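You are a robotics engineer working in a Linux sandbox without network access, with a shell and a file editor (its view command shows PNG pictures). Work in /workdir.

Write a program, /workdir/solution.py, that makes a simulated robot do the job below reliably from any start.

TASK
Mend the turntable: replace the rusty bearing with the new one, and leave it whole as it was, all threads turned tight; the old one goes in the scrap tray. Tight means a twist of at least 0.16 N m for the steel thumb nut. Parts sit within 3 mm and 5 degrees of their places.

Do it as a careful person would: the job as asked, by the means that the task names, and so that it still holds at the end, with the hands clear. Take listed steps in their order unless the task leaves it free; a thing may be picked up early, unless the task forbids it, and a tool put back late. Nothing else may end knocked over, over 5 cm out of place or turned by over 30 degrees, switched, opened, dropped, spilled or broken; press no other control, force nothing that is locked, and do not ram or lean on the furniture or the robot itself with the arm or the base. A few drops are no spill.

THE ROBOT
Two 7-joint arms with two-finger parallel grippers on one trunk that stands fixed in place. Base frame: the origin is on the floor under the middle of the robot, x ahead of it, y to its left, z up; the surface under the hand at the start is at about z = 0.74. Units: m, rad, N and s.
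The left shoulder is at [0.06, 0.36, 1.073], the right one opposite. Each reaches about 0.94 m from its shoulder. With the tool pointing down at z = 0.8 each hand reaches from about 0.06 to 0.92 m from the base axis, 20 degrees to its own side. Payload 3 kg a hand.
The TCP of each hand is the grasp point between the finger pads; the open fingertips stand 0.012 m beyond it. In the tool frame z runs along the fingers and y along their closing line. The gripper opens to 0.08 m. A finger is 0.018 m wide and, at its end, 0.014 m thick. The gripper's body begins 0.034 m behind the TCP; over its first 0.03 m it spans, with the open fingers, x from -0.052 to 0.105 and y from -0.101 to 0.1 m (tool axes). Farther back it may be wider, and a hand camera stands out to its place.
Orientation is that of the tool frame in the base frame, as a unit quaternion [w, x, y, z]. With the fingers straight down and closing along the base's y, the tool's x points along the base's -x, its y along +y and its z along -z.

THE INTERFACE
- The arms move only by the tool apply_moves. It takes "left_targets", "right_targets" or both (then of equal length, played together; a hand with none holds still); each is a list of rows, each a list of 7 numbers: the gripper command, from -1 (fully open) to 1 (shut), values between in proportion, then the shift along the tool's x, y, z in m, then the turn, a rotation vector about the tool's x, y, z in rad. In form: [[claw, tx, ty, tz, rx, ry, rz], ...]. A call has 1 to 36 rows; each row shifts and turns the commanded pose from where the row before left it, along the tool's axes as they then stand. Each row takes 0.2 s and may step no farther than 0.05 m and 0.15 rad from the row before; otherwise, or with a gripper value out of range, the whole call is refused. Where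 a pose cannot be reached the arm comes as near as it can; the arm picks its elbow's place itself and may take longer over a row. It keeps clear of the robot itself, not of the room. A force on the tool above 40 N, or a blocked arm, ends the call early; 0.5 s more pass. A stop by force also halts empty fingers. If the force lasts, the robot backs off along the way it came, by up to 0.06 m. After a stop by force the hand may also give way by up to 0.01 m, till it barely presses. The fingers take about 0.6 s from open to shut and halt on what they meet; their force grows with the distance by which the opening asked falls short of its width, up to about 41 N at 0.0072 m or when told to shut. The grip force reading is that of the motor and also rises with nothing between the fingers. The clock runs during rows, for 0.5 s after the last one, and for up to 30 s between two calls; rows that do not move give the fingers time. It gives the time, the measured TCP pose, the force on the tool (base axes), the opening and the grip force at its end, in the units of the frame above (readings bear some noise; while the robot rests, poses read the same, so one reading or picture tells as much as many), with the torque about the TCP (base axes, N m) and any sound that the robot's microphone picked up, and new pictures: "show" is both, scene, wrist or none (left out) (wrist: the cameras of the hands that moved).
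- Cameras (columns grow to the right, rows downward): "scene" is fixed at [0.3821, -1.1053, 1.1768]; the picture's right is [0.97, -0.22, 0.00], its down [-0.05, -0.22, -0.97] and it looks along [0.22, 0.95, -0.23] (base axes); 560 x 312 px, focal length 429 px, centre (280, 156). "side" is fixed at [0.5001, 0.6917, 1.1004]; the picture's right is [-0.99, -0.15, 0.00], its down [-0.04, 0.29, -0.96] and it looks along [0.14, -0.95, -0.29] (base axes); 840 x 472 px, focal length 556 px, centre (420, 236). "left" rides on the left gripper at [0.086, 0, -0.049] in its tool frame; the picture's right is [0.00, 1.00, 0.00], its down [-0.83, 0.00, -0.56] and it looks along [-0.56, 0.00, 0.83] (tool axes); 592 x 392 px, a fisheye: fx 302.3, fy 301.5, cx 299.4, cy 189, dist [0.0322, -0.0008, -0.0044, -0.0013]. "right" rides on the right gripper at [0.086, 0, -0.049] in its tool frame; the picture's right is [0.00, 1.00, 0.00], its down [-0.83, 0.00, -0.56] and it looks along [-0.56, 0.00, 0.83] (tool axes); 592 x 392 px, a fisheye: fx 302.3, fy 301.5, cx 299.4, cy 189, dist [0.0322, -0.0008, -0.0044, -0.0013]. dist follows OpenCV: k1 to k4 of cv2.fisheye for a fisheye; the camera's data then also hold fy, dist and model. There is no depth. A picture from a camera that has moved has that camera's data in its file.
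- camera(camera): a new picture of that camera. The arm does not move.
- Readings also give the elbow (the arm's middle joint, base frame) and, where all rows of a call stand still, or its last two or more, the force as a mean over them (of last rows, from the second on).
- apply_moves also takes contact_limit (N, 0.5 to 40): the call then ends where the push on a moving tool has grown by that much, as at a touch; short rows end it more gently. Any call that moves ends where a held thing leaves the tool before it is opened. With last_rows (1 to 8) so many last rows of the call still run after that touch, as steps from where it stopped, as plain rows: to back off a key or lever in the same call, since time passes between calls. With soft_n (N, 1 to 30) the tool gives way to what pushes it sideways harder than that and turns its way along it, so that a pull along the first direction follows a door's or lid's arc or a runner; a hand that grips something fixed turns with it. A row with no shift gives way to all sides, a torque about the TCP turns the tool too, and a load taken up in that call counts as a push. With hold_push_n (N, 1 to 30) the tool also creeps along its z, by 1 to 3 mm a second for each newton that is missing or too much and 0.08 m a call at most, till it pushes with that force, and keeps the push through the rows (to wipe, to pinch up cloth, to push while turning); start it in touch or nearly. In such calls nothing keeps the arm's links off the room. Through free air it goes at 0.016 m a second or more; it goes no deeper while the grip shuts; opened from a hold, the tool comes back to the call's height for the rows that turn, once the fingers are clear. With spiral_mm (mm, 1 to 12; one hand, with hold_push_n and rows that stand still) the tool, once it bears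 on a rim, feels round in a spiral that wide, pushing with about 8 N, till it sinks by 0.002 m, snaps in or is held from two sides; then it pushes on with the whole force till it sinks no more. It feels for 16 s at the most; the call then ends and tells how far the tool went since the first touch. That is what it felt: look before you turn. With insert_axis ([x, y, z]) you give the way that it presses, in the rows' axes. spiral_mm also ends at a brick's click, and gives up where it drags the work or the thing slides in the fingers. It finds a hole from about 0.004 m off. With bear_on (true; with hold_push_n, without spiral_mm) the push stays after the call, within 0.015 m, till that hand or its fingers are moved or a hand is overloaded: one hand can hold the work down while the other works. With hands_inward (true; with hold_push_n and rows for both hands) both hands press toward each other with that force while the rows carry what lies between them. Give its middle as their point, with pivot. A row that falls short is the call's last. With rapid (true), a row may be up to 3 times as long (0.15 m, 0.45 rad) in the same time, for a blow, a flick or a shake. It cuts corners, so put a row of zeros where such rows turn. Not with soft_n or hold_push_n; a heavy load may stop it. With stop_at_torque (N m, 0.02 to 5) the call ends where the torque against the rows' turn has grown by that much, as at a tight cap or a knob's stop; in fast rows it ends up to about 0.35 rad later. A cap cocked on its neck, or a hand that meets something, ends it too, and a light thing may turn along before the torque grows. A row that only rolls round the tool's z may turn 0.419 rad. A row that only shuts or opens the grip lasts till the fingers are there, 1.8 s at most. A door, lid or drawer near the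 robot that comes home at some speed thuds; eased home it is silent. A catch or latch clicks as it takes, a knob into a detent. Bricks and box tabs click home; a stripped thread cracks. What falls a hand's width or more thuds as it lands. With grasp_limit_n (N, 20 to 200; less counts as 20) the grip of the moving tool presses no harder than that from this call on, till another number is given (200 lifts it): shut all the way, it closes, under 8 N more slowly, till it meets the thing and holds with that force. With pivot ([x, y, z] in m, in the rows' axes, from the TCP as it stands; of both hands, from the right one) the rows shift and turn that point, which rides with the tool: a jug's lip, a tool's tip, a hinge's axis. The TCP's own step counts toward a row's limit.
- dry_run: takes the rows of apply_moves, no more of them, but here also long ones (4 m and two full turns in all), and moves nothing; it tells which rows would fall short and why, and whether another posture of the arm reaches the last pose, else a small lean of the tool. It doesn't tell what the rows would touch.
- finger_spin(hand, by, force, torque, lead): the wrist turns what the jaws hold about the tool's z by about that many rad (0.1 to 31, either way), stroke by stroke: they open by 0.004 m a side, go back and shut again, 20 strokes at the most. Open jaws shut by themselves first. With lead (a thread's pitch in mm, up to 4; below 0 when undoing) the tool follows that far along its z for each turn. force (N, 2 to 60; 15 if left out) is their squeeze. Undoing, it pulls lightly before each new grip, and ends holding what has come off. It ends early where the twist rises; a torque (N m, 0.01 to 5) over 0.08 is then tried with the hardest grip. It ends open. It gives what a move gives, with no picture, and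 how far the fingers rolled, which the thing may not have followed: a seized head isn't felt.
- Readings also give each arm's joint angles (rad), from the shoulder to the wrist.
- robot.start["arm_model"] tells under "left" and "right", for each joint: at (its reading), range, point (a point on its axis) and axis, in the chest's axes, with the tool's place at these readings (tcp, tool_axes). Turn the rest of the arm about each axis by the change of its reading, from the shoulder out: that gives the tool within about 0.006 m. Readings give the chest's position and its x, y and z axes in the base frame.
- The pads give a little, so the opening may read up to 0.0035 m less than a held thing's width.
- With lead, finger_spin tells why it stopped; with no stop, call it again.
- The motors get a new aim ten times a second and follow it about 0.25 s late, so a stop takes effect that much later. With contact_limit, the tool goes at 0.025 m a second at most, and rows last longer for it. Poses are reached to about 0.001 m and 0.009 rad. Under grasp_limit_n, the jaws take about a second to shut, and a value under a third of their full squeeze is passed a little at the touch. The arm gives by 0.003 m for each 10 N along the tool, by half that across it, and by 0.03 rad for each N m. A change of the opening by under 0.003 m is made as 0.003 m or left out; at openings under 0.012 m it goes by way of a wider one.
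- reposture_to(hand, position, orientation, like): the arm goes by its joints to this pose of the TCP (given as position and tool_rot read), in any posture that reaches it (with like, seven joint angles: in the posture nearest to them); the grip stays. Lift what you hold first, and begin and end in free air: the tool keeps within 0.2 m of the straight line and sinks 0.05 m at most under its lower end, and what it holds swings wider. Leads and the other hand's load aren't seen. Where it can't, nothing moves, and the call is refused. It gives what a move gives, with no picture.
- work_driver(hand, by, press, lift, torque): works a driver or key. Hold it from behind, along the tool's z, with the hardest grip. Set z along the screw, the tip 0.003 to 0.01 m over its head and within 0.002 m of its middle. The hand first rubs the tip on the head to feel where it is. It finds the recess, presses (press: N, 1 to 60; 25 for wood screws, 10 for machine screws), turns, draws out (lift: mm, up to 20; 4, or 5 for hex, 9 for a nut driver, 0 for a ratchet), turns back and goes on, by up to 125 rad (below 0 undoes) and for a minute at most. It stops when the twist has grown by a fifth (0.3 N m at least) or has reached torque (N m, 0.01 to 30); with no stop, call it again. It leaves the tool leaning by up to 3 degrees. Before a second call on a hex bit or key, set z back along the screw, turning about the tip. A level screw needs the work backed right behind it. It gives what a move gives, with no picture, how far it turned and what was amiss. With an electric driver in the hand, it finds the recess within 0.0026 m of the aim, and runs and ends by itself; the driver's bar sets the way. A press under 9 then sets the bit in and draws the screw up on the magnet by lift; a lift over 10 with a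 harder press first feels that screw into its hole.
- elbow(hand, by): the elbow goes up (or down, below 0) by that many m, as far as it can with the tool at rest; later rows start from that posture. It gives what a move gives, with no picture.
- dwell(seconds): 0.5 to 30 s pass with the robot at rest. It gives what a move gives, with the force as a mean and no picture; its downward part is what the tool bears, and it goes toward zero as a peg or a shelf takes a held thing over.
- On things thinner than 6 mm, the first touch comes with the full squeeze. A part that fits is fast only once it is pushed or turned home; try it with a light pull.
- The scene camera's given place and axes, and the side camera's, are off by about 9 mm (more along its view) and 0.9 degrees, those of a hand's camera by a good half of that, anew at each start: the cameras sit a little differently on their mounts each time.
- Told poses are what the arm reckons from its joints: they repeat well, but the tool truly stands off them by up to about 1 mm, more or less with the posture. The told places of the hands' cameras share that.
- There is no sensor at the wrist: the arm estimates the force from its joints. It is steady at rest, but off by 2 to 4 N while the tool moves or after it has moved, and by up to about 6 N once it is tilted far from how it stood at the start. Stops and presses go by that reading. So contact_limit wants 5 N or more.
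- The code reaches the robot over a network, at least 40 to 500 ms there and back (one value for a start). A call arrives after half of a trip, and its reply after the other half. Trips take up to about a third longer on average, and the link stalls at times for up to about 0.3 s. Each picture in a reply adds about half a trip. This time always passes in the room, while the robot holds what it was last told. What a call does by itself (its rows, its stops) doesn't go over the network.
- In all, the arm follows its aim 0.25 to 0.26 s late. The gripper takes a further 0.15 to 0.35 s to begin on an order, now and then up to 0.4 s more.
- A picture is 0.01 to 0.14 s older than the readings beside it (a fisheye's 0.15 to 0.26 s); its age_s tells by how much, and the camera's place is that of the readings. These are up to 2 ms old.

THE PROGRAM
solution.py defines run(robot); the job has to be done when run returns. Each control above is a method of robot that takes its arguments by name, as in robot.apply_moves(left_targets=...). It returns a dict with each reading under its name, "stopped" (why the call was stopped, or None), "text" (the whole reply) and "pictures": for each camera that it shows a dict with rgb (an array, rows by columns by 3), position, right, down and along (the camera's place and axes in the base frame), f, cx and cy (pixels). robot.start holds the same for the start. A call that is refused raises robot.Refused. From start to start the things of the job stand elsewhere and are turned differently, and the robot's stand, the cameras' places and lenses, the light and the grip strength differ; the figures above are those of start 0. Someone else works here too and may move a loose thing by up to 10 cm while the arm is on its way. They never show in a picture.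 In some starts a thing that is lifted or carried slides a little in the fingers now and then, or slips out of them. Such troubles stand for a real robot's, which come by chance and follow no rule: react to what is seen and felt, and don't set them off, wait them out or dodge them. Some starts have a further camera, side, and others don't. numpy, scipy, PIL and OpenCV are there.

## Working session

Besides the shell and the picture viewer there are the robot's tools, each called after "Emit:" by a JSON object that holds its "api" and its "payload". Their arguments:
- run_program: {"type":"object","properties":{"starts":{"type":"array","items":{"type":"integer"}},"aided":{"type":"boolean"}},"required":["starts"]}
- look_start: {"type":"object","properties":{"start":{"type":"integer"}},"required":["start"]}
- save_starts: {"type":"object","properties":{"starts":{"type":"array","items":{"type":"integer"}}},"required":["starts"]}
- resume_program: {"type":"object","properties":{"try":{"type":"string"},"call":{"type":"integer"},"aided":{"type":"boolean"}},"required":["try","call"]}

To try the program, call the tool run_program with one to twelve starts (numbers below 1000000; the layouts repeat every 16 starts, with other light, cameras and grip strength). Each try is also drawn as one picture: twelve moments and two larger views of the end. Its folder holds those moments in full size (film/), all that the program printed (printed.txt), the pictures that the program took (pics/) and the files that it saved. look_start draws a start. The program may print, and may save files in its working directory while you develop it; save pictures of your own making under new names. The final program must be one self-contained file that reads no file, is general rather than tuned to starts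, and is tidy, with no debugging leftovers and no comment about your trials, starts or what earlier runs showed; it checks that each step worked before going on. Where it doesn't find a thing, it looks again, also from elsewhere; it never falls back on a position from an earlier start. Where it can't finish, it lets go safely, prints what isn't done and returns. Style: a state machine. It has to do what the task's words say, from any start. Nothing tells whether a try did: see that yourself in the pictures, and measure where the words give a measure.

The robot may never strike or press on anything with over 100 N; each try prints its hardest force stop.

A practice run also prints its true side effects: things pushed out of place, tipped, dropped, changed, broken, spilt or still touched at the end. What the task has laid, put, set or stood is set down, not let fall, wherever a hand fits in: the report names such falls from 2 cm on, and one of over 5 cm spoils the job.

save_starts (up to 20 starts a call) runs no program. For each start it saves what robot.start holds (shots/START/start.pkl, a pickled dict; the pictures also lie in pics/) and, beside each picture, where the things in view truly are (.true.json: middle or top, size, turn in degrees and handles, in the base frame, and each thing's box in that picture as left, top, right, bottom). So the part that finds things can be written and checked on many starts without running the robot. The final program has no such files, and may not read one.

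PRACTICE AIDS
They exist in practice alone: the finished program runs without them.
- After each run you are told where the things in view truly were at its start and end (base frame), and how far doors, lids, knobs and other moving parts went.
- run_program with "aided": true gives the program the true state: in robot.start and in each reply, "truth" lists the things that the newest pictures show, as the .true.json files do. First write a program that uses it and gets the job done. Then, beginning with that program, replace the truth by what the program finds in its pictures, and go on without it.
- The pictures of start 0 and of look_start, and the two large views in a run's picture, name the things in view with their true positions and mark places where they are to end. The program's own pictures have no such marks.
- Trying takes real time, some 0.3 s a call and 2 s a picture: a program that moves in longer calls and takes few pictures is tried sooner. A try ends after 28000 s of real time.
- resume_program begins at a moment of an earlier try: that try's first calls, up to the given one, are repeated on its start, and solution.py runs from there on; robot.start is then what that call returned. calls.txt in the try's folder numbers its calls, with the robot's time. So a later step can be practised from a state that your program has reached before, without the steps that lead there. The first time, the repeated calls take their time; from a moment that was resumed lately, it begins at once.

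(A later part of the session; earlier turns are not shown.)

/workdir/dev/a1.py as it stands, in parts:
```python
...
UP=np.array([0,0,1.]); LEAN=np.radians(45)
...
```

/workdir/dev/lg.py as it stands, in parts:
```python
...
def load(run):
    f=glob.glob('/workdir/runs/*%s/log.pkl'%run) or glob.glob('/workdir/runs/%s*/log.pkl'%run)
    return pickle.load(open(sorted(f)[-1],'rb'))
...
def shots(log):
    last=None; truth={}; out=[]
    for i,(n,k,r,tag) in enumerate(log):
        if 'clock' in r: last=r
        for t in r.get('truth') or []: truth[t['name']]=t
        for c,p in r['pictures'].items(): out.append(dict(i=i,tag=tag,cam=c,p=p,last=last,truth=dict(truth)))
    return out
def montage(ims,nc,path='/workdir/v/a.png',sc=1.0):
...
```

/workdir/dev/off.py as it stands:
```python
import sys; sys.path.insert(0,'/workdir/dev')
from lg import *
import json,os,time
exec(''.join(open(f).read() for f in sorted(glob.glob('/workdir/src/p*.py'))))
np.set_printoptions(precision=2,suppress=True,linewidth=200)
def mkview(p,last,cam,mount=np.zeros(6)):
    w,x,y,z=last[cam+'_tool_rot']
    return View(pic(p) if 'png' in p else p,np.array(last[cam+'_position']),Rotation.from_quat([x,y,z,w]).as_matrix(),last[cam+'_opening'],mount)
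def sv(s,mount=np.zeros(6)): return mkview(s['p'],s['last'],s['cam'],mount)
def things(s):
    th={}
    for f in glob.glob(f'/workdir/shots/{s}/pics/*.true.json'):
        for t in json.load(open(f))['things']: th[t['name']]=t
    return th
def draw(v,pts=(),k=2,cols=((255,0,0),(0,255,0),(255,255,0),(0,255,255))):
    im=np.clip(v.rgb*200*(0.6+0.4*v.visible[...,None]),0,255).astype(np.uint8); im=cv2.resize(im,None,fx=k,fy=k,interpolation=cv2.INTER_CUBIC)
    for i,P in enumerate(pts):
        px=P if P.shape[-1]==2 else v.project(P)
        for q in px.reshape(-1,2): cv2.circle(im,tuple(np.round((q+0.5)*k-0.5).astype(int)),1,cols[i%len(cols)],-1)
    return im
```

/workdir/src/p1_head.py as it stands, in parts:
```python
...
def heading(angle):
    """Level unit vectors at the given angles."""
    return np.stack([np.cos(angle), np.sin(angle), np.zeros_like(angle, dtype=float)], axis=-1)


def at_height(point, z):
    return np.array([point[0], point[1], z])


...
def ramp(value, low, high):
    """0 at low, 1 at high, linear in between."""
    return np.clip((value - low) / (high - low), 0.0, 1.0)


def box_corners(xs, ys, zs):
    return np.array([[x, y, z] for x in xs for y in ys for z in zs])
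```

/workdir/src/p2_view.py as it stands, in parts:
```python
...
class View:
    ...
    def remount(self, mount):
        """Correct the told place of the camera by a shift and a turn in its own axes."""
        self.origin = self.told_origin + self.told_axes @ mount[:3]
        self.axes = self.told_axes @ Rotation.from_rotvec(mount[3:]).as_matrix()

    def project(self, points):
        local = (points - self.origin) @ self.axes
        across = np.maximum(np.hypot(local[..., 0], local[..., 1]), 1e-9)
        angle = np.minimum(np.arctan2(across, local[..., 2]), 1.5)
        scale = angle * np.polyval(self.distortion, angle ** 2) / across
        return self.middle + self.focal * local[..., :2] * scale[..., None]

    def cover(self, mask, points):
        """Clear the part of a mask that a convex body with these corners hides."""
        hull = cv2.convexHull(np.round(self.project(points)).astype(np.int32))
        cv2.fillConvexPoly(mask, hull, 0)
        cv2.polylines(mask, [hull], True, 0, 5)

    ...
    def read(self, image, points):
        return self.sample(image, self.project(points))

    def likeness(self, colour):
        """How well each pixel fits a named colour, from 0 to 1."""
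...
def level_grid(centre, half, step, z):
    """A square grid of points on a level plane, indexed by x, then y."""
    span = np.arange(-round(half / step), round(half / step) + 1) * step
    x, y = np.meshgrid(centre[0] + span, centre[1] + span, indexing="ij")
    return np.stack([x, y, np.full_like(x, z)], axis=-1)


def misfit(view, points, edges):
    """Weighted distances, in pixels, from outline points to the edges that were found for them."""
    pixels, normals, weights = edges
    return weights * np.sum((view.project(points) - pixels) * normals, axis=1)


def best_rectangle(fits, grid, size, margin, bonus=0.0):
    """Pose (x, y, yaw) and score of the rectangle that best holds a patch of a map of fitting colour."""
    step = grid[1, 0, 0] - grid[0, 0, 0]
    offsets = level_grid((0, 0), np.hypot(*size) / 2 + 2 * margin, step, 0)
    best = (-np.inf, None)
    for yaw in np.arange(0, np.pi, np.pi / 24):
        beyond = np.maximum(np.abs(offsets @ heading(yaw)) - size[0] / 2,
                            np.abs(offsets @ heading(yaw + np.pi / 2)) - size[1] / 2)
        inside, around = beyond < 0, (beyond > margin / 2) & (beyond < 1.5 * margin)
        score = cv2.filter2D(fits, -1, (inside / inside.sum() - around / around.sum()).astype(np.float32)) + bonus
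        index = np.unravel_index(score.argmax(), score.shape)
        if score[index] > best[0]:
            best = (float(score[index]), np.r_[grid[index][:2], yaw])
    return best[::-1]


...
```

View /workdir/v/a.png

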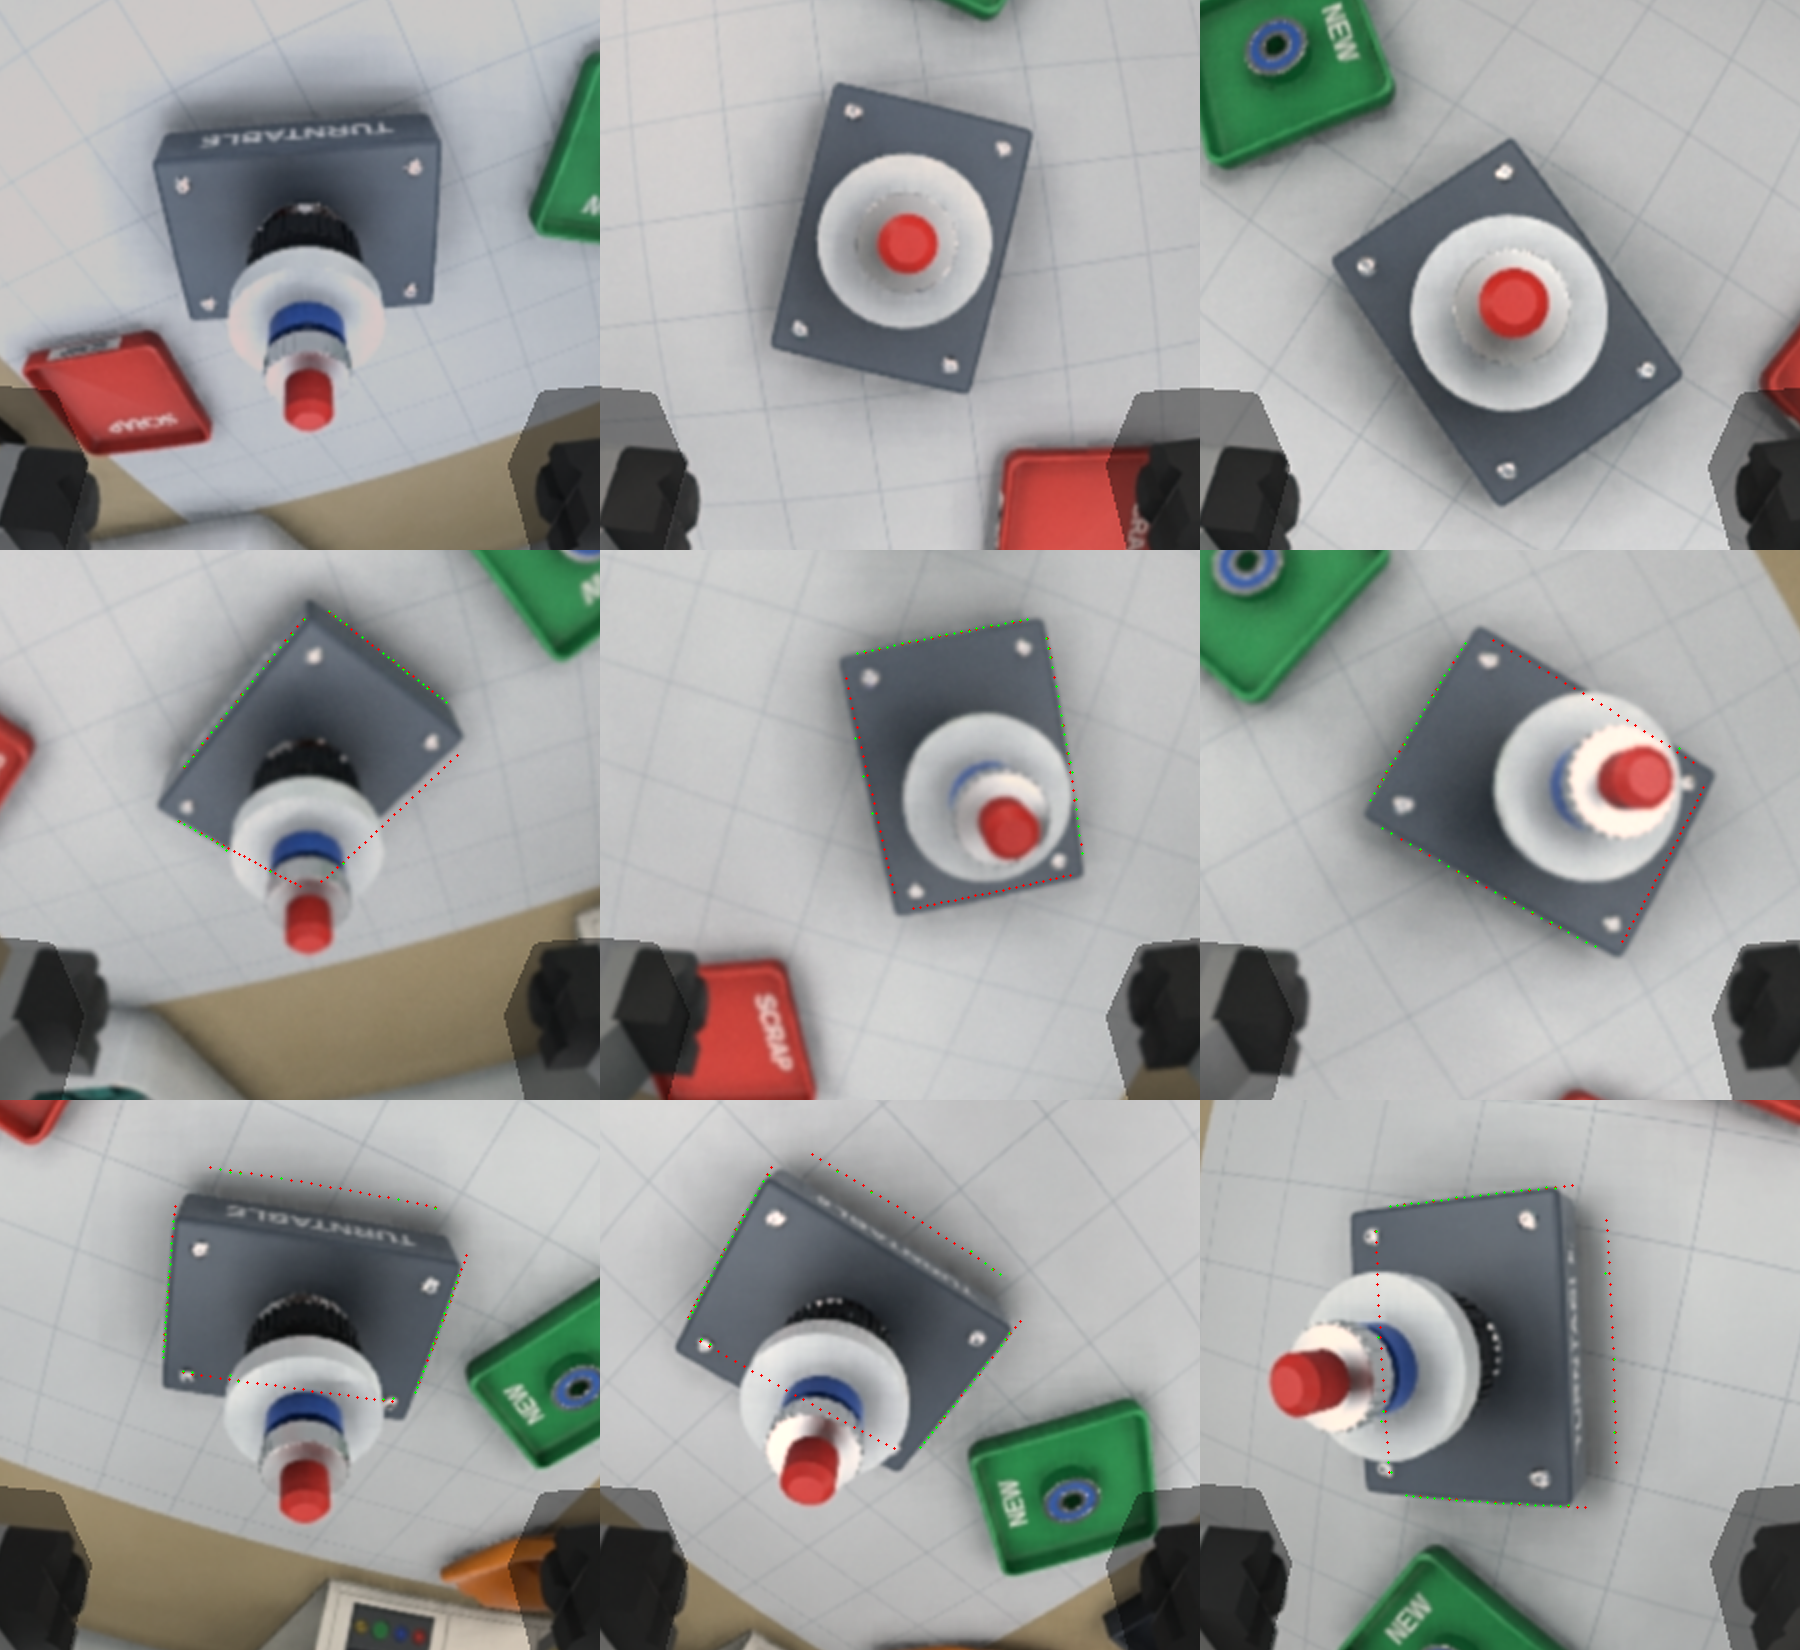

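```bash
cd /workdir && python3 - <<'EOF'
s=open('src/p2_view.py').read()
i=s.index('def best_rectangle')
s=s[:i]+'''def best_rectangle(fits, grid, size, margin, corner_marks=None, marks_at=None):
    """Pose (x, y, yaw) and score of the rectangle that best holds a patch in a map of fitting colour."""
    step = grid[1, 0, 0] - grid[0, 0, 0]
    offsets = level_grid((0, 0), np.hypot(*size) / 2 + 2 * margin, step, 0)
    best = (None, -np.inf)
    for yaw in np.arange(0, np.pi, np.pi / 36):
        local = np.abs(offsets @ heading(np.array([yaw, yaw + np.pi / 2])).T)
        beyond = (local - size / 2).max(axis=2)
        inside, around = beyond < 0, (beyond > margin / 2) & (beyond < 1.5 * margin)
        score = cv2.filter2D(fits, -1, (inside / inside.sum() - around / around.sum()).astype(np.float32))
        if corner_marks is not None:
            near = np.linalg.norm(local - marks_at, axis=2) < 1.5 * step
            score += cv2.filter2D(corner_marks, -1, (near / near.sum()).astype(np.float32))
        index = np.unravel_index(score.argmax(), score.shape)
        if score[index] > best[1]:
            best = (np.r_[grid[index][:2], yaw], float(score[index]))
    return best


# ---------------------------------------------------------------------------------------------- the base

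SCREWS = box_corners((-0.050, 0.050), (-0.035, 0.035), (BASE_TOP + 0.001,))


def placed(points, pose):
    """Points given in the base's own axes, with the base at the pose (x, y, yaw)."""
    return Rotation.from_rotvec(UP * pose[2]).apply(points) + at_height(pose, 0)


def spot_base(view, centre, half):
    """Rough pose and score of the base: a dark rectangle with a bright screw in each corner."""
    grid = level_grid(centre, half, 0.002, BASE_TOP)
    slate = view.read(view.likeness("slate") * view.visible, grid)
    light = view.read(view.rgb.mean(axis=2), grid)
    ring = (np.abs(np.linalg.norm(level_grid((0, 0), 0.008, 0.002, 0), axis=2) - 0.006) < 0.001).astype(np.uint8)
    dots = ramp(light / (cv2.dilate(light, ring) + 0.02), 1.05, 1.35) * cv2.erode(slate, ring)
    return best_rectangle(slate, grid, BASE_SIZE, 0.012, cv2.dilate(dots, np.ones((5, 5))), SCREWS[-1, :2])


def find_screw(view, point, visible):
    """Middle of the bright screw head near a point, or None where it is hidden."""
    offsets = level_grid((0, 0), 0.007, 0.00035, 0)
    radius = np.linalg.norm(offsets, axis=2)
    ring, disc = (radius > 0.005) & (radius < 0.0065), radius < 0.0046
    for _ in range(5):
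        light = view.read(view.rgb, point + offsets).mean(axis=2)
        ground = np.median(light[ring]) + 0.02
        head = ramp(light / ground, 1.1, 1.5) * disc
        if head.sum() < 20:
            return None
        point = point + np.tensordot(head, offsets, 2) / head.sum()
    bare = ground < 0.7 and np.percentile(light[ring], 95) < 1.35 * ground
    return point if bare and view.read(visible, point + offsets[disc]).min() > 0.9 else None


class BaseSighting:
    """The screws and the upper edges of the base, as measured in one view around a supposed pose."""

    def __init__(self, view, pose, hiding=()):
        self.view = view
        visible = view.visible.copy()
        for body in hiding:
            view.cover(visible, body)
        seen = [find_screw(view, screw, visible) for screw in placed(SCREWS, pose)]
        self.screws = SCREWS[[point is not None for point in seen]]
        self.screw_pixels = view.project(np.array([point for point in seen if point is not None]).reshape(-1, 3))
        outward = heading(np.repeat(np.arange(4) * np.pi / 2, 16))
        along = np.cross(UP, outward) * np.tile(np.linspace(-0.42, 0.42, 16), 4)[:, None]
        self.rim = (outward / 2 + along) * np.r_[BASE_SIZE, 0] + UP * (BASE_TOP - 0.0005)
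        rim, outward = placed(self.rim, pose), placed(outward, (0, 0, pose[2]))
        pixels, normals, weights = view.edges(rim, outward, 3, visible, rising=True)
        self.edges = pixels, normals, weights * (np.sum((rim - view.origin) * outward, axis=1) > 0.002)

    def errors(self, pose, edge_weight):
        """Misfits in pixels, were the base at this pose."""
        return np.r_[(self.view.project(placed(self.screws, pose)) - self.screw_pixels).ravel(),
                     edge_weight * misfit(self.view, placed(self.rim, pose), self.edges)]

    def support(self, pose):
        """Number of screws, plus that of whole sides' worth of edge points, that agree with this pose."""
        errors = np.abs(self.errors(pose, 1.0))
        screws, edges = errors[:2 * len(self.screws)].reshape(-1, 2), errors[2 * len(self.screws):]
        return float(np.sum(screws.max(axis=1) < 2.5) + np.sum((edges < 1.5) & (self.edges[2] > 0.9)) / 16)


def fit_base(view, pose, hiding=()):
    """Refine the base's pose in a view; returns it with its support."""
    for edge_weight in (0.05, 0.4, 0.4):
        start, sighting = pose, BaseSighting(view, pose, hiding)
        pose = least_squares(lambda new: np.r_[sighting.errors(new, edge_weight), (new - start) * [50, 50, 5]],
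                             start, loss="soft_l1", f_scale=0.3, x_scale=[1e-3, 1e-3, 1e-2]).x
    return pose, sighting.support(pose)


def fit_mount(views, poses):
    """The camera's true mounting and the base's pose that best explain several views of the base."""
    spread = np.array([0.005] * 3 + [0.010] * 3)

    def errors(unknowns):
        for view in views:
            view.remount(unknowns[:6])
        return np.concatenate([0.3 * unknowns[:6] / spread] + [each.errors(unknowns[6:], edge_weight) for each in sightings])

    unknowns = np.r_[np.zeros(6), poses[0]]
    for edge_weight in (0.05, 0.4):
        sightings = [BaseSighting(view, pose) for view, pose in zip(views, poses)]
        unknowns = least_squares(errors, unknowns, loss="soft_l1", f_scale=0.3, x_scale=np.r_[spread, 1e-3, 1e-3, 1e-2]).x
        poses = [unknowns[6:]] * len(views)
        errors(unknowns)
    return unknowns[:6], unknowns[6:], min(each.support(unknowns[6:]) for each in sightings)
'''
open('src/p2_view.py','w').write(s)
EOF
cat > /tmp/t.py <<'EOF'
exec(open('/workdir/dev/off.py').read())
ims=[]
for run in ('012_start3','012_start11','012_start14'):
    S=shots(load(run)); C=[s for s in S if s['tag'].startswith('cal')]; t=C[0]['truth']['turntable base']
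    f=lambda p:np.r_[(p[:2]-t['centre'][:2])*1e3,(np.degrees(p[2])-t['yaw']+90)%180-90]
    V=[sv(s) for s in C]; p0,sc=spot_base(V[2],(0.65,0),0.42); p0,sh=fit_base(V[2],p0); print(run,sc,sh,f(p0))
    P=[]
    for v in V:
        p,sc=spot_base(v,p0,0.12); p,sh=fit_base(v,p); p[2]=p0[2]+(p[2]-p0[2]+np.pi/2)%np.pi-np.pi/2; P.append(p); print('   ',f(p),'%.2f'%sc,sh)
    m,p,sup=fit_mount(V,P); print(' mount',m*1e3,f(p),sup)
    for v in V:
        b=BaseSighting(v,p); print('    scr',b.errors(p,1)[:2*len(b.screws)], 'edges',[np.round(e[w>.9].mean(),2) if (w>.9).any() else None for e,w in zip(b.errors(p,1)[2*len(b.screws):].reshape(4,16),b.edges[2].reshape(4,16))])
        print('       ',[ (Rotation.from_rotvec(-UP*p[2]).apply(x-at_height(p,0))*1e3)[:2].round(1).tolist() for x in [find_screw(v,q,v.visible) for q in placed(SCREWS,p)] if x is not None])
    if run=='012_start3':
        for s in S:
            if s['tag'].startswith(('off','on','nut','tight','cal')):
                v=sv(s,m); q,sh=fit_base(v,p); print('   ',s['tag'][:16].ljust(16),f(q),'%.2f'%sh,np.array(s['truth']['turntable base']['centre'][:2])*1e3-np.array(t['centre'][:2])*1e3)
    for v in V[:2]+V[3:]:
        b=BaseSighting(v,p); e=b.edges; ims.append(draw(v,[placed(np.r_[b.rim,SCREWS],p),e[0][e[2]>0.5],b.screw_pixels])[150:700,300:900])
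montage(ims,3)
EOF
time python3 /tmp/t.py 2>&1 | sed 's/np.float64//g'
```

```text
012_start3 1.361335277557373 5.9375 [-1.9  -1.48  1.17]
    [  1.21   9.9  -11.71] 0.88 2.375
    [ 2.2  -4.22  0.53] 1.44 7.75
    [-1.9  -1.47  1.18] 1.39 5.9375
    [-2.26 -4.51  0.98] 1.50 6.9375
 mount [-4.57 -7.6   0.32 -9.86  9.59  8.7 ] [0.65 0.56 0.29] 5.125
    scr [-0.29  0.95 -1.26 -1.65  1.87  0.14  2.12 -1.86] edges [(0.24), None, (-0.67), (-0.26)]
        [[-49.5, -33.8], [-49.2, 33.3], [48.2, -34.6], [48.2, 33.4]]
    scr [ 1.24  1.96 -1.6   1.76  2.01 -0.45 -1.02 -1.03] edges [(-0.87), (-0.27), (0.03), (-0.24)]
        [[-48.5, -33.5], [-48.1, 34.0], [49.2, -33.4], [49.3, 33.9]]
    scr [ 1.71  0.47 -0.12  1.63  1.02 -1.27 -1.05 -0.13] edges [(-0.11), None, None, (0.01)]
        [[-48.1, -33.4], [-48.3, 33.6], [49.3, -32.7], [49.0, 33.9]]
    scr [ 2.34 -0.12 -0.27  1.78  0.87 -1.93 -1.94 -0.32] edges [(-0.3), (-0.35), (-0.75), (-0.25)]
        [[-48.9, -33.4], [-48.9, 34.0], [49.1, -33.5], [48.9, 33.8]]
    cal0             [ 1.1  -0.11  0.25] 6.19 [0. 0.]
    cal1             [0.78 0.95 0.  ] 7.69 [0. 0.]
    cal2             [0.68 0.87 0.63] 5.88 [0. 0.]
    cal3             [0.54 0.45 0.36] 7.75 [0. 0.]
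    off0 red dust ca [0.64 0.72 0.58] 4.69 [0. 0.]
    off1 red dust ca [0.56 0.71 0.72] 4.25 [0. 0.]
    nut0             [0.66 0.56 0.82] 2.56 [0. 0.]
    nut1             [0.61 0.16 0.57] 2.75 [0. 0.]
    off0 steel thumb [0.22 0.59 0.64] 5.62 [0. 0.]
    off1 steel thumb [0.55 0.62 0.73] 3.12 [0. 0.]
    off0 blue collar [0.24 0.39 0.69] 4.62 [0. 0.]
    off1 blue collar [0.38 0.51 0.66] 3.31 [0. 0.]
    off0 white platt [0.25 0.3  0.31] 7.50 [0. 0.]
    off1 white platt [0.69 0.48 1.  ] 2.88 [0. 0.]
    off0 brass sleev [0.36 0.46 0.59] 3.81 [0. 0.]
    off1 brass sleev [0.59 0.49 0.71] 3.12 [0. 0.]
    off0 black index [0.13 0.35 0.36] 7.75 [0. 0.]
    off1 black index [0.61 0.54 0.78] 2.94 [0. 0.]
    off0 rusty beari [0.3  0.34 0.57] 4.88 [0. 0.]
    off1 rusty beari [0.62 1.03 1.27] 2.75 [-1.  0.]
    on0 new bearing  [0.33 0.93 1.01] 3.44 [-1.  0.]
    on1 new bearing  [0.18 0.76 0.79] 5.00 [-1.  0.]
    on0 black index  [0.24 1.17 0.91] 3.00 [-1.  0.]
    on1 black index  [-0.19  0.75  0.57] 7.38 [-1.  0.]
    on0 brass sleeve [0.21 0.69 1.13] 3.06 [-1.  0.]
    on1 brass sleeve [0.02 0.76 0.8 ] 4.75 [-1.  0.]
    on0 white platte [0.57 0.84 1.03] 3.00 [-1.  0.]
    on1 white platte [-0.27  0.55  0.48] 6.94 [-1.  0.]
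    on0 blue collar  [0.24 0.76 1.04] 3.19 [-1.  0.]
    on1 blue collar  [-0.12  0.6   0.94] 4.81 [-1.  0.]
    on0 steel thumb  [0.22 0.83 0.77] 3.12 [-1.  0.]
    on1 steel thumb  [-0.01  0.79  0.89] 5.81 [-1.  0.]
    nut0             [1.34 0.99 0.46] 2.62 [-1.  0.]
    nut1             [0.7  0.   0.21] 2.75 [-1.  0.]
    tight            [0.89 0.78 1.07] 3.06 [-1.  0.]
    on0 red dust cap [0.39 1.03 0.77] 4.12 [-1.  0.]
    on1 red dust cap [0.28 0.99 0.79] 4.75 [-1.  0.]
012_start11 1.3114423751831055 5.25 [ 1.17  2.59 -0.75]
    [0.31 4.64 0.58] 0.97 1.0625
    [0.9  3.28 1.52] 1.20 1.75
    [ 1.09  2.6  -0.71] 1.23 5.375
    [ 3.69  1.94 -0.3 ] 1.15 1.3125
 mount [-4.49  0.67 -7.57 -4.52  8.43  8.12] [ 0.08  0.94 -0.74] 3.75
    scr [-1.93 -0.03  1.7   0.09 -0.13 -1.9 ] edges [None, None, (0.29), (0.25)]
        [[-48.9, 33.5], [49.1, -33.7], [48.8, 33.9]]
    scr [ 1.52  0.78 -1.66  1.17  1.46 -1.21 -1.83 -0.84] edges [(-0.66), (-0.25), (-0.43), (-0.4)]
        [[-48.9, -33.7], [-49.2, 33.3], [49.2, -33.5], [49.0, 33.6]]
    scr [ 1.58 -0.51  0.24  1.46 -0.22 -1.5  -1.33  0.48] edges [(-0.24), None, (-0.16), (0.2)]
        [[-48.3, -33.1], [-48.7, 33.4], [48.6, -33.2], [48.8, 33.5]]
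    scr [ 0.27  1.83 -0.19 -2.17 -2.45  0.6 ] edges [(-0.58), (-0.47), (-0.49), (-0.2)]
        [[-49.0, 33.8], [49.0, -33.5], [48.6, 33.6]]
012_start14 1.1397079229354858 6.25 [ 0.14 -1.18 -0.05]
    [ 1.61  2.49 -0.05] 1.13 4.9375
    [ 0.53  1.75 -0.05] 1.07 4.9375
    [ 0.23 -1.23 -0.  ] 1.14 6.5
    [0.02 0.6  0.03] 1.09 4.25
 mount [ -1.81  -2.83   2.75  -8.62  -0.87 -17.98] [1.91 0.47 0.95] 4.5
    scr [-0.77  0.53 -1.79 -1.41  1.21 -0.33] edges [(0.02), None, (-0.84), (0.01)]
        [[-49.3, -34.2], [-48.4, 33.9], [49.1, 34.5]]
    scr [-1.85  0.38 -0.91 -2.21  0.75  0.16] edges [(-0.59), None, (-0.45), (-0.01)]
        [[-48.7, -33.7], [-48.5, 33.8], [49.4, 34.8]]
    scr [-0.61 -1.01  1.44 -1.01 -0.79  0.63  1.27  0.92] edges [(-0.17), None, (-0.32), (-0.26)]
        [[-48.4, -34.1], [-48.8, 32.9], [49.1, -33.7], [48.7, 33.2]]
    scr [-1.69 -0.68  1.05 -0.98  0.31  1.19] edges [(-0.33), None, (-1.17), (-0.37)]
        [[-49.3, -33.4], [-49.3, 34.1], [49.1, 34.8]]
real	0m7.211s
user	0m7.219s
sys	0m0.178s
```

```bash
cd /workdir && sed -i 's/SCREWS = box_corners((-0.050, 0.050), (-0.035, 0.035), (BASE_TOP + 0.001,))/SCREWS = box_corners((-0.049, 0.049), (-0.0338, 0.0338), (BASE_TOP + 0.001,))/; s/np.r_\[BASE_SIZE, 0\] + UP \* (BASE_TOP - 0.0005)/np.r_[BASE_SIZE + 0.0002, 0] + UP * BASE_TOP/' src/p2_view.py && cat > /tmp/t2.py <<'EOF'
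exec(open('/workdir/dev/off.py').read())
ims=[]
for run in ('012_start3','012_start11','012_start14'):
    S=shots(load(run)); C=[s for s in S if s['tag'].startswith('cal')]; t=C[0]['truth']['turntable base']
    for s in C:
        view=sv(s)
        grid = level_grid(t['centre'], 0.1, 0.002, BASE_TOP)
        slate = view.read(view.likeness("slate") * view.visible, grid)
        light = view.read(view.rgb.mean(axis=2), grid)
        ring = (np.abs(np.linalg.norm(level_grid((0, 0), 0.008, 0.002, 0), axis=2) - 0.006) < 0.001).astype(np.uint8)
        dots = ramp(light / (cv2.dilate(light, ring) + 0.02), 1.05, 1.35) * cv2.erode(slate, ring)
        ims+= [np.clip(view.read(view.rgb,grid)*200,0,255).astype(np.uint8),(np.dstack([dots,slate*.5,slate*.5])*255).astype(np.uint8)]
montage(ims,8,sc=2)
EOF
python3 /tmp/t2.py; python3 /tmp/t.py 2>&1 | sed 's/np.float64//g' | grep -v '^    o[nf]' | grep -v '\[\['
```

```text
012_start3 1.3723949193954468 6.0 [-2.07 -1.51  1.02]
    [  0.82   9.79 -11.58] 0.89 2.375
    [ 2.14 -4.15  0.74] 1.43 8.0
    [-2.07 -1.5   1.02] 1.39 5.9375
    [-2.29 -4.46  0.86] 1.51 7.9375
 mount [-4.5  -7.18  0.61 -8.66 10.09  9.92] [0.68 0.47 0.18] 5.9375
    scr [ 0.13 -0.01 -0.18 -0.65  0.62 -0.68  0.69 -0.6 ] edges [(0.28), None, (-0.07), (0.24)]
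    scr [ 0.02  0.68 -0.29  1.02  0.36  0.29 -0.11  0.29] edges [(-0.65), (0.15), (0.36), (-0.18)]
    scr [ 0.49  0.5   0.03  0.64  0.64 -0.2  -0.1   0.01] edges [(0.1), None, None, (0.01)]
    scr [ 0.48 -0.2   0.16 -0.04  0.36 -0.31 -0.18 -0.3 ] edges [(0.16), (-0.03), (-0.47), (0.1)]
    cal0             [1.05 0.09 0.06] 6.25 [0. 0.]
    cal1             [0.91 0.87 0.18] 7.94 [0. 0.]
    cal2             [0.71 0.69 0.41] 5.81 [0. 0.]
    cal3             [0.52 0.33 0.19] 7.94 [0. 0.]
    nut0             [0.5  0.37 0.4 ] 4.88 [0. 0.]
    nut1             [0.5  0.32 0.47] 3.75 [0. 0.]
    nut0             [0.86 0.6  0.31] 3.62 [-1.  0.]
    nut1             [ 0.36  0.32 -0.06] 3.75 [-1.  0.]
    tight            [0.54 0.83 0.67] 4.94 [-1.  0.]
012_start11 1.3678667545318604 6.375 [ 1.1   2.57 -0.5 ]
    [-1.28  3.6  -0.44] 1.00 3.0
    [1.66 2.81 0.08] 1.22 3.5625
    [ 1.03  2.61 -0.37] 1.24 6.1875
    [4.05 1.39 0.1 ] 1.16 3.375
 mount [-4.61  0.83 -7.28 -4.09  8.69  6.47] [-0.09  0.98 -0.53] 4.0
    scr [-0.34 -0.15  0.11 -0.19  0.13 -0.5 ] edges [None, None, (0.66), (0.6)]
    scr [ 0.23 -0.07 -0.55 -0.05  0.17 -0.06 -0.43 -0.03] edges [(-0.36), (-0.01), (-0.17), (-0.15)]
    scr [ 0.58 -0.19  0.07  0.44 -0.19 -0.38 -0.37  0.27] edges [(-0.08), None, (-0.03), (0.24)]
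    scr [ 0.04  0.08 -0.16 -0.3  -0.76  0.14] edges [(-0.27), (-0.13), (-0.16), (0.09)]
012_start14 1.1415866613388062 6.375 [ 0.03 -1.21  0.07]
    [1.12 2.23 0.11] 1.12 5.0625
    [0.19 1.67 0.3 ] 1.04 5.0625
    [ 0.03 -1.21  0.07] 1.13 6.375
    [-0.72 -0.18  0.2 ] 1.09 4.9375
 mount [-2.48 -2.17  3.6  -6.83  0.64 -2.24] [1.7  0.11 0.16] 5.0
    scr [ 0.08 -0.36 -0.8  -0.57 -0.03 -0.23] edges [(0.21), None, (-0.34), (0.31)]
    scr [-0.54  0.04 -0.47 -0.72 -0.55  0.29] edges [(-0.07), None, (-0.09), (0.99)]
    scr [-0.05 -0.4   0.58 -0.29 -0.07  0.1   0.53  0.28] edges [(-0.01), None, (-0.11), (-0.12)]
    scr [-0.03 -0.06  0.5  -0.12  0.01 -0.24] edges [(-0.11), None, (-0.41), (-0.62)]
```

View /workdir/v/a.png

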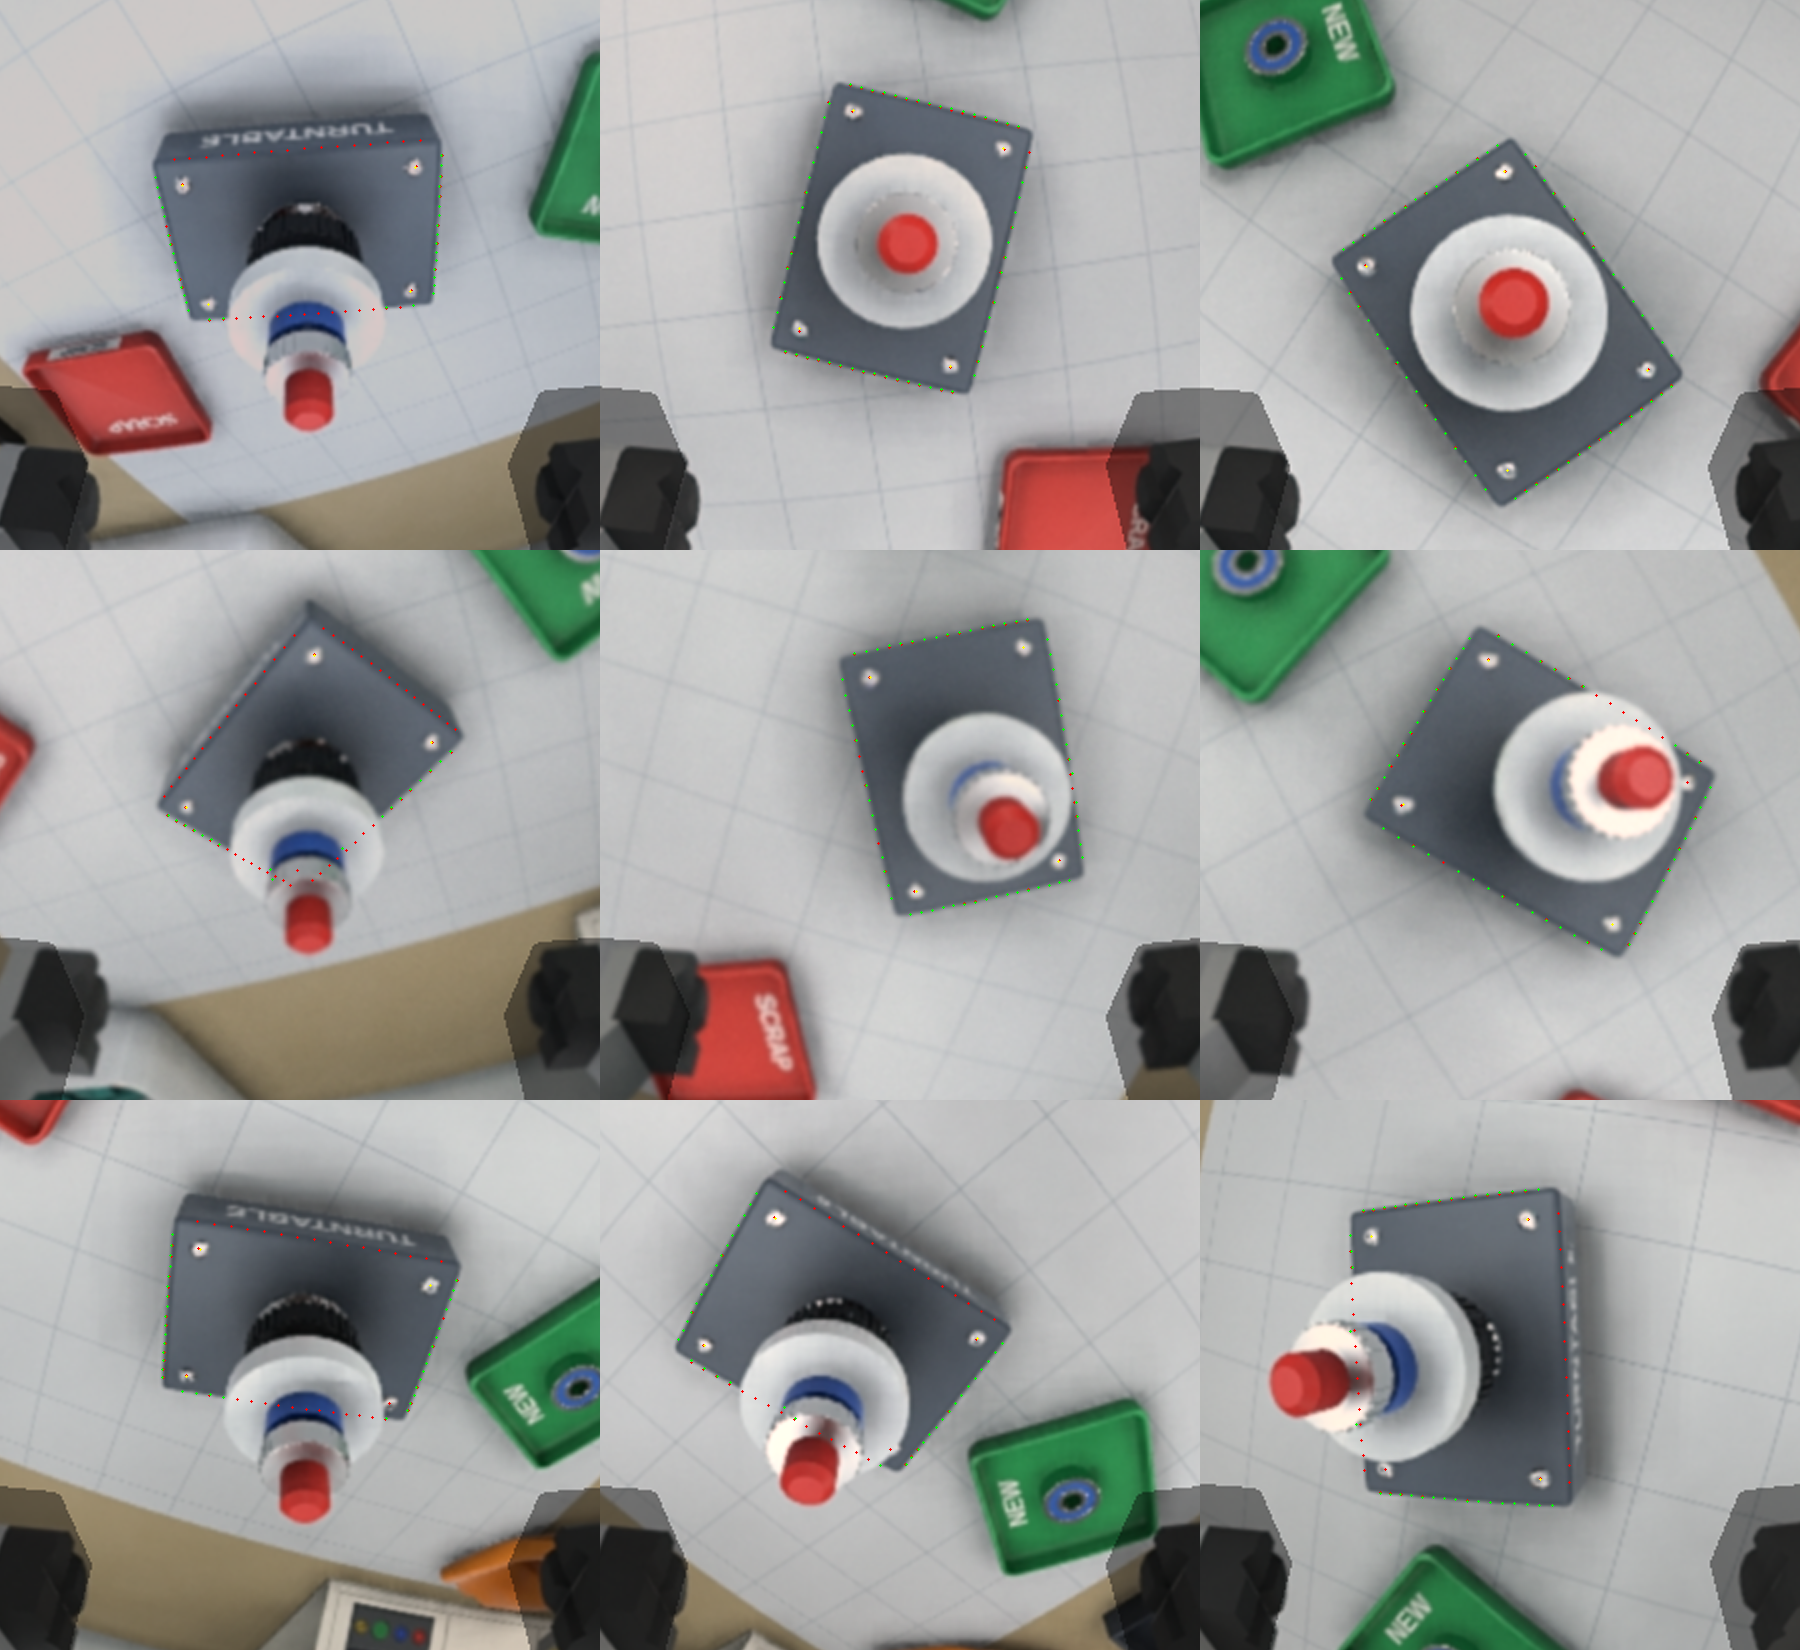

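```bash
cd /workdir && python3 /tmp/t2.py
```

```text
(no output)
```

View /workdir/v/a.png

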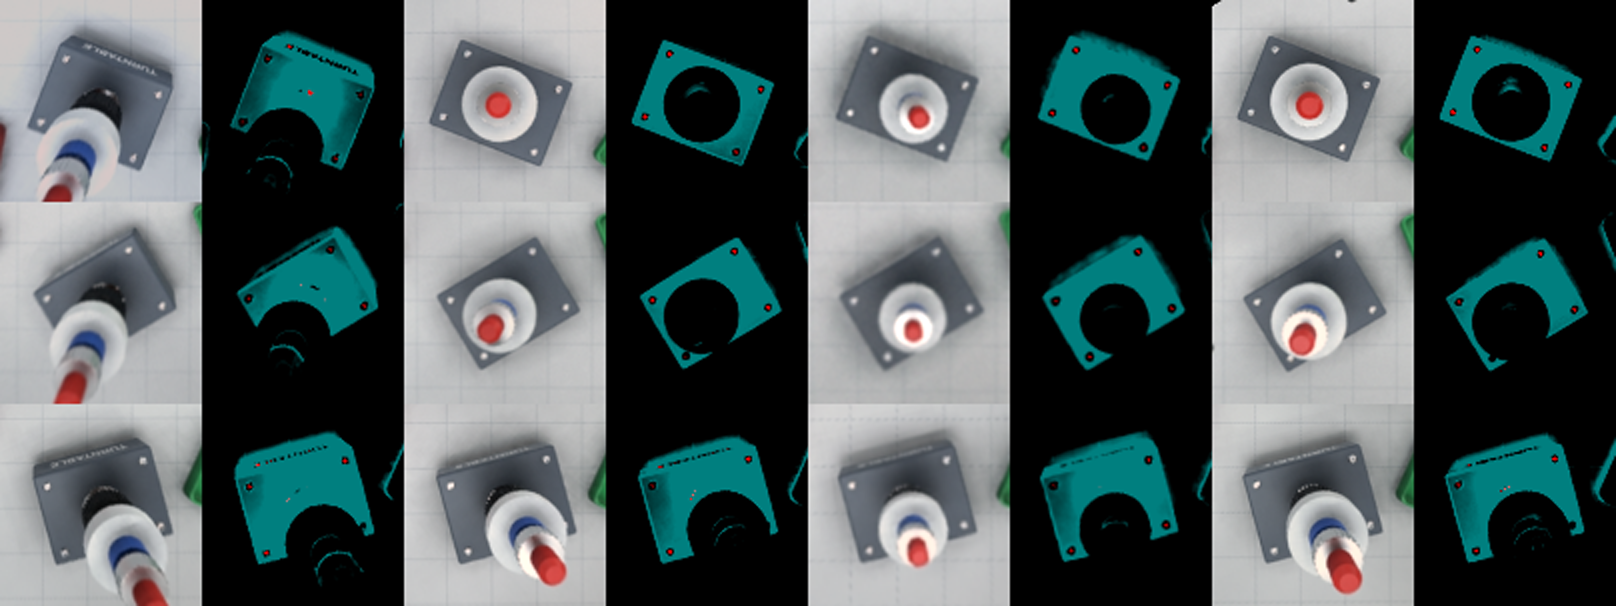

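```bash
cd /workdir && cat > /tmp/t2.py <<'EOF'
exec(open('/workdir/dev/off.py').read())
S=shots(load('012_start3')); m=np.array([-4.5,-7.18,0.61,-8.66,10.09,9.92])/1e3; ims=[]
for P in [RUSTY,NEW]+UPPER_PARTS:
    for tag in ('off0','off1','down1','fetch0','fetch1','on1'):
        ss=[s for s in S if s['tag']==tag+' '+P.name]
        if not ss: ims.append(np.zeros((10,10,3),np.uint8)); continue
        s=ss[0]; v=sv(s,m); t=s['truth'][P.name]; c=at_height(t['centre'],t['foot_top_z'][1])
        g=level_grid(c,0.033,0.0003,c[2]); im=v.read(v.rgb,g); r=np.linalg.norm(g-c,axis=2)
        a=im[(r>P.bore/2+0.002)&(r<P.diameter/2-0.002)]
        print(P.name[:10],tag,np.percentile(a,20,axis=0),np.percentile(a,80,axis=0),end=' |')
        im=np.clip(im*200,0,255).astype(np.uint8)
        for R in(P.bore/2,P.diameter/2): im[(abs(r-R)<0.00015)&(np.arctan2(*(g-c)[...,:2].T)%0.5<0.15)]=(255,0,255)
        ims.append(im)
    print()
ims=[ims[j*6+i] for i in range(6) for j in range(8)]
montage(ims,8)
EOF
python3 /tmp/t2.py
```

```text
rusty bear off0 [0.38 0.28 0.23] [0.59 0.5  0.49] |rusty bear off1 [0.33 0.26 0.22] [0.46 0.31 0.25] |rusty bear down1 [0.38 0.28 0.23] [0.55 0.35 0.25] |
new bearin fetch0 [0.3  0.48 0.79] [0.63 0.69 0.85] |new bearin fetch1 [0.23 0.38 0.64] [0.52 0.56 0.74] |new bearin on1 [0.26 0.41 0.63] [0.61 0.63 0.74] |
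black inde off0 [0.27 0.28 0.29] [0.33 0.33 0.34] |black inde off1 [0.22 0.23 0.23] [0.31 0.32 0.33] |black inde down1 [0.23 0.23 0.24] [0.29 0.3  0.31] |black inde fetch0 [0.32 0.33 0.34] [0.33 0.34 0.35] |black inde fetch1 [0.22 0.23 0.24] [0.29 0.29 0.3 ] |black inde on1 [0.28 0.28 0.29] [0.33 0.34 0.35] |
brass slee off0 [0.57 0.45 0.15] [0.75 0.62 0.56] |brass slee off1 [0.45 0.35 0.11] [0.71 0.54 0.18] |brass slee down1 [0.45 0.35 0.12] [0.67 0.52 0.18] |brass slee fetch0 [0.6  0.46 0.16] [0.69 0.53 0.18] |brass slee fetch1 [0.44 0.34 0.11] [0.68 0.52 0.18] |brass slee on1 [0.57 0.46 0.16] [0.78 0.61 0.51] |
white plat off0 [1.01 1.01 1.01] [1.17 1.15 1.13] |white plat off1 [0.86 0.87 0.88] [1.21 1.18 1.13] |white plat down1 [1.04 1.04 1.03] [1.09 1.06 1.04] |white plat fetch0 [1.12 1.13 1.12] [1.14 1.15 1.13] |white plat fetch1 [1.04 1.04 1.03] [1.08 1.06 1.04] |white plat on1 [0.99 1.   1.  ] [1.16 1.15 1.12] |
blue colla off0 [0.21 0.39 0.72] [0.3  0.49 0.91] |blue colla off1 [0.21 0.35 0.68] [0.28 0.46 0.86] |blue colla down1 [0.22 0.42 0.82] [0.27 0.48 0.92] |blue colla fetch0 [0.29 0.51 0.96] [0.3  0.52 0.98] |blue colla fetch1 [0.23 0.42 0.83] [0.27 0.48 0.93] |blue colla on1 [0.21 0.38 0.71] [0.3  0.49 0.91] |
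steel thum off0 [0.51 0.51 0.51] [0.74 0.74 0.72] |steel thum off1 [0.43 0.43 0.43] [0.74 0.74 0.72] |steel thum down1 [0.43 0.43 0.43] [0.69 0.69 0.68] |steel thum fetch0 [0.65 0.66 0.65] [0.7 0.7 0.7] |steel thum fetch1 [0.43 0.44 0.44] [0.69 0.69 0.68] |steel thum on1 [0.51 0.51 0.51] [0.75 0.75 0.74] |
red dust c off0 [0.82 0.23 0.21] [0.92 0.26 0.24] |red dust c off1 [0.51 0.18 0.17] [0.73 0.24 0.23] |red dust c down1 [0.79 0.23 0.21] [0.86 0.25 0.23] |red dust c fetch0 [0.9  0.25 0.23] [0.99 0.29 0.27] |red dust c fetch1 [0.77 0.23 0.21] [0.85 0.25 0.23] |red dust c on1 [0.77 0.23 0.21] [0.9  0.26 0.24] |
```

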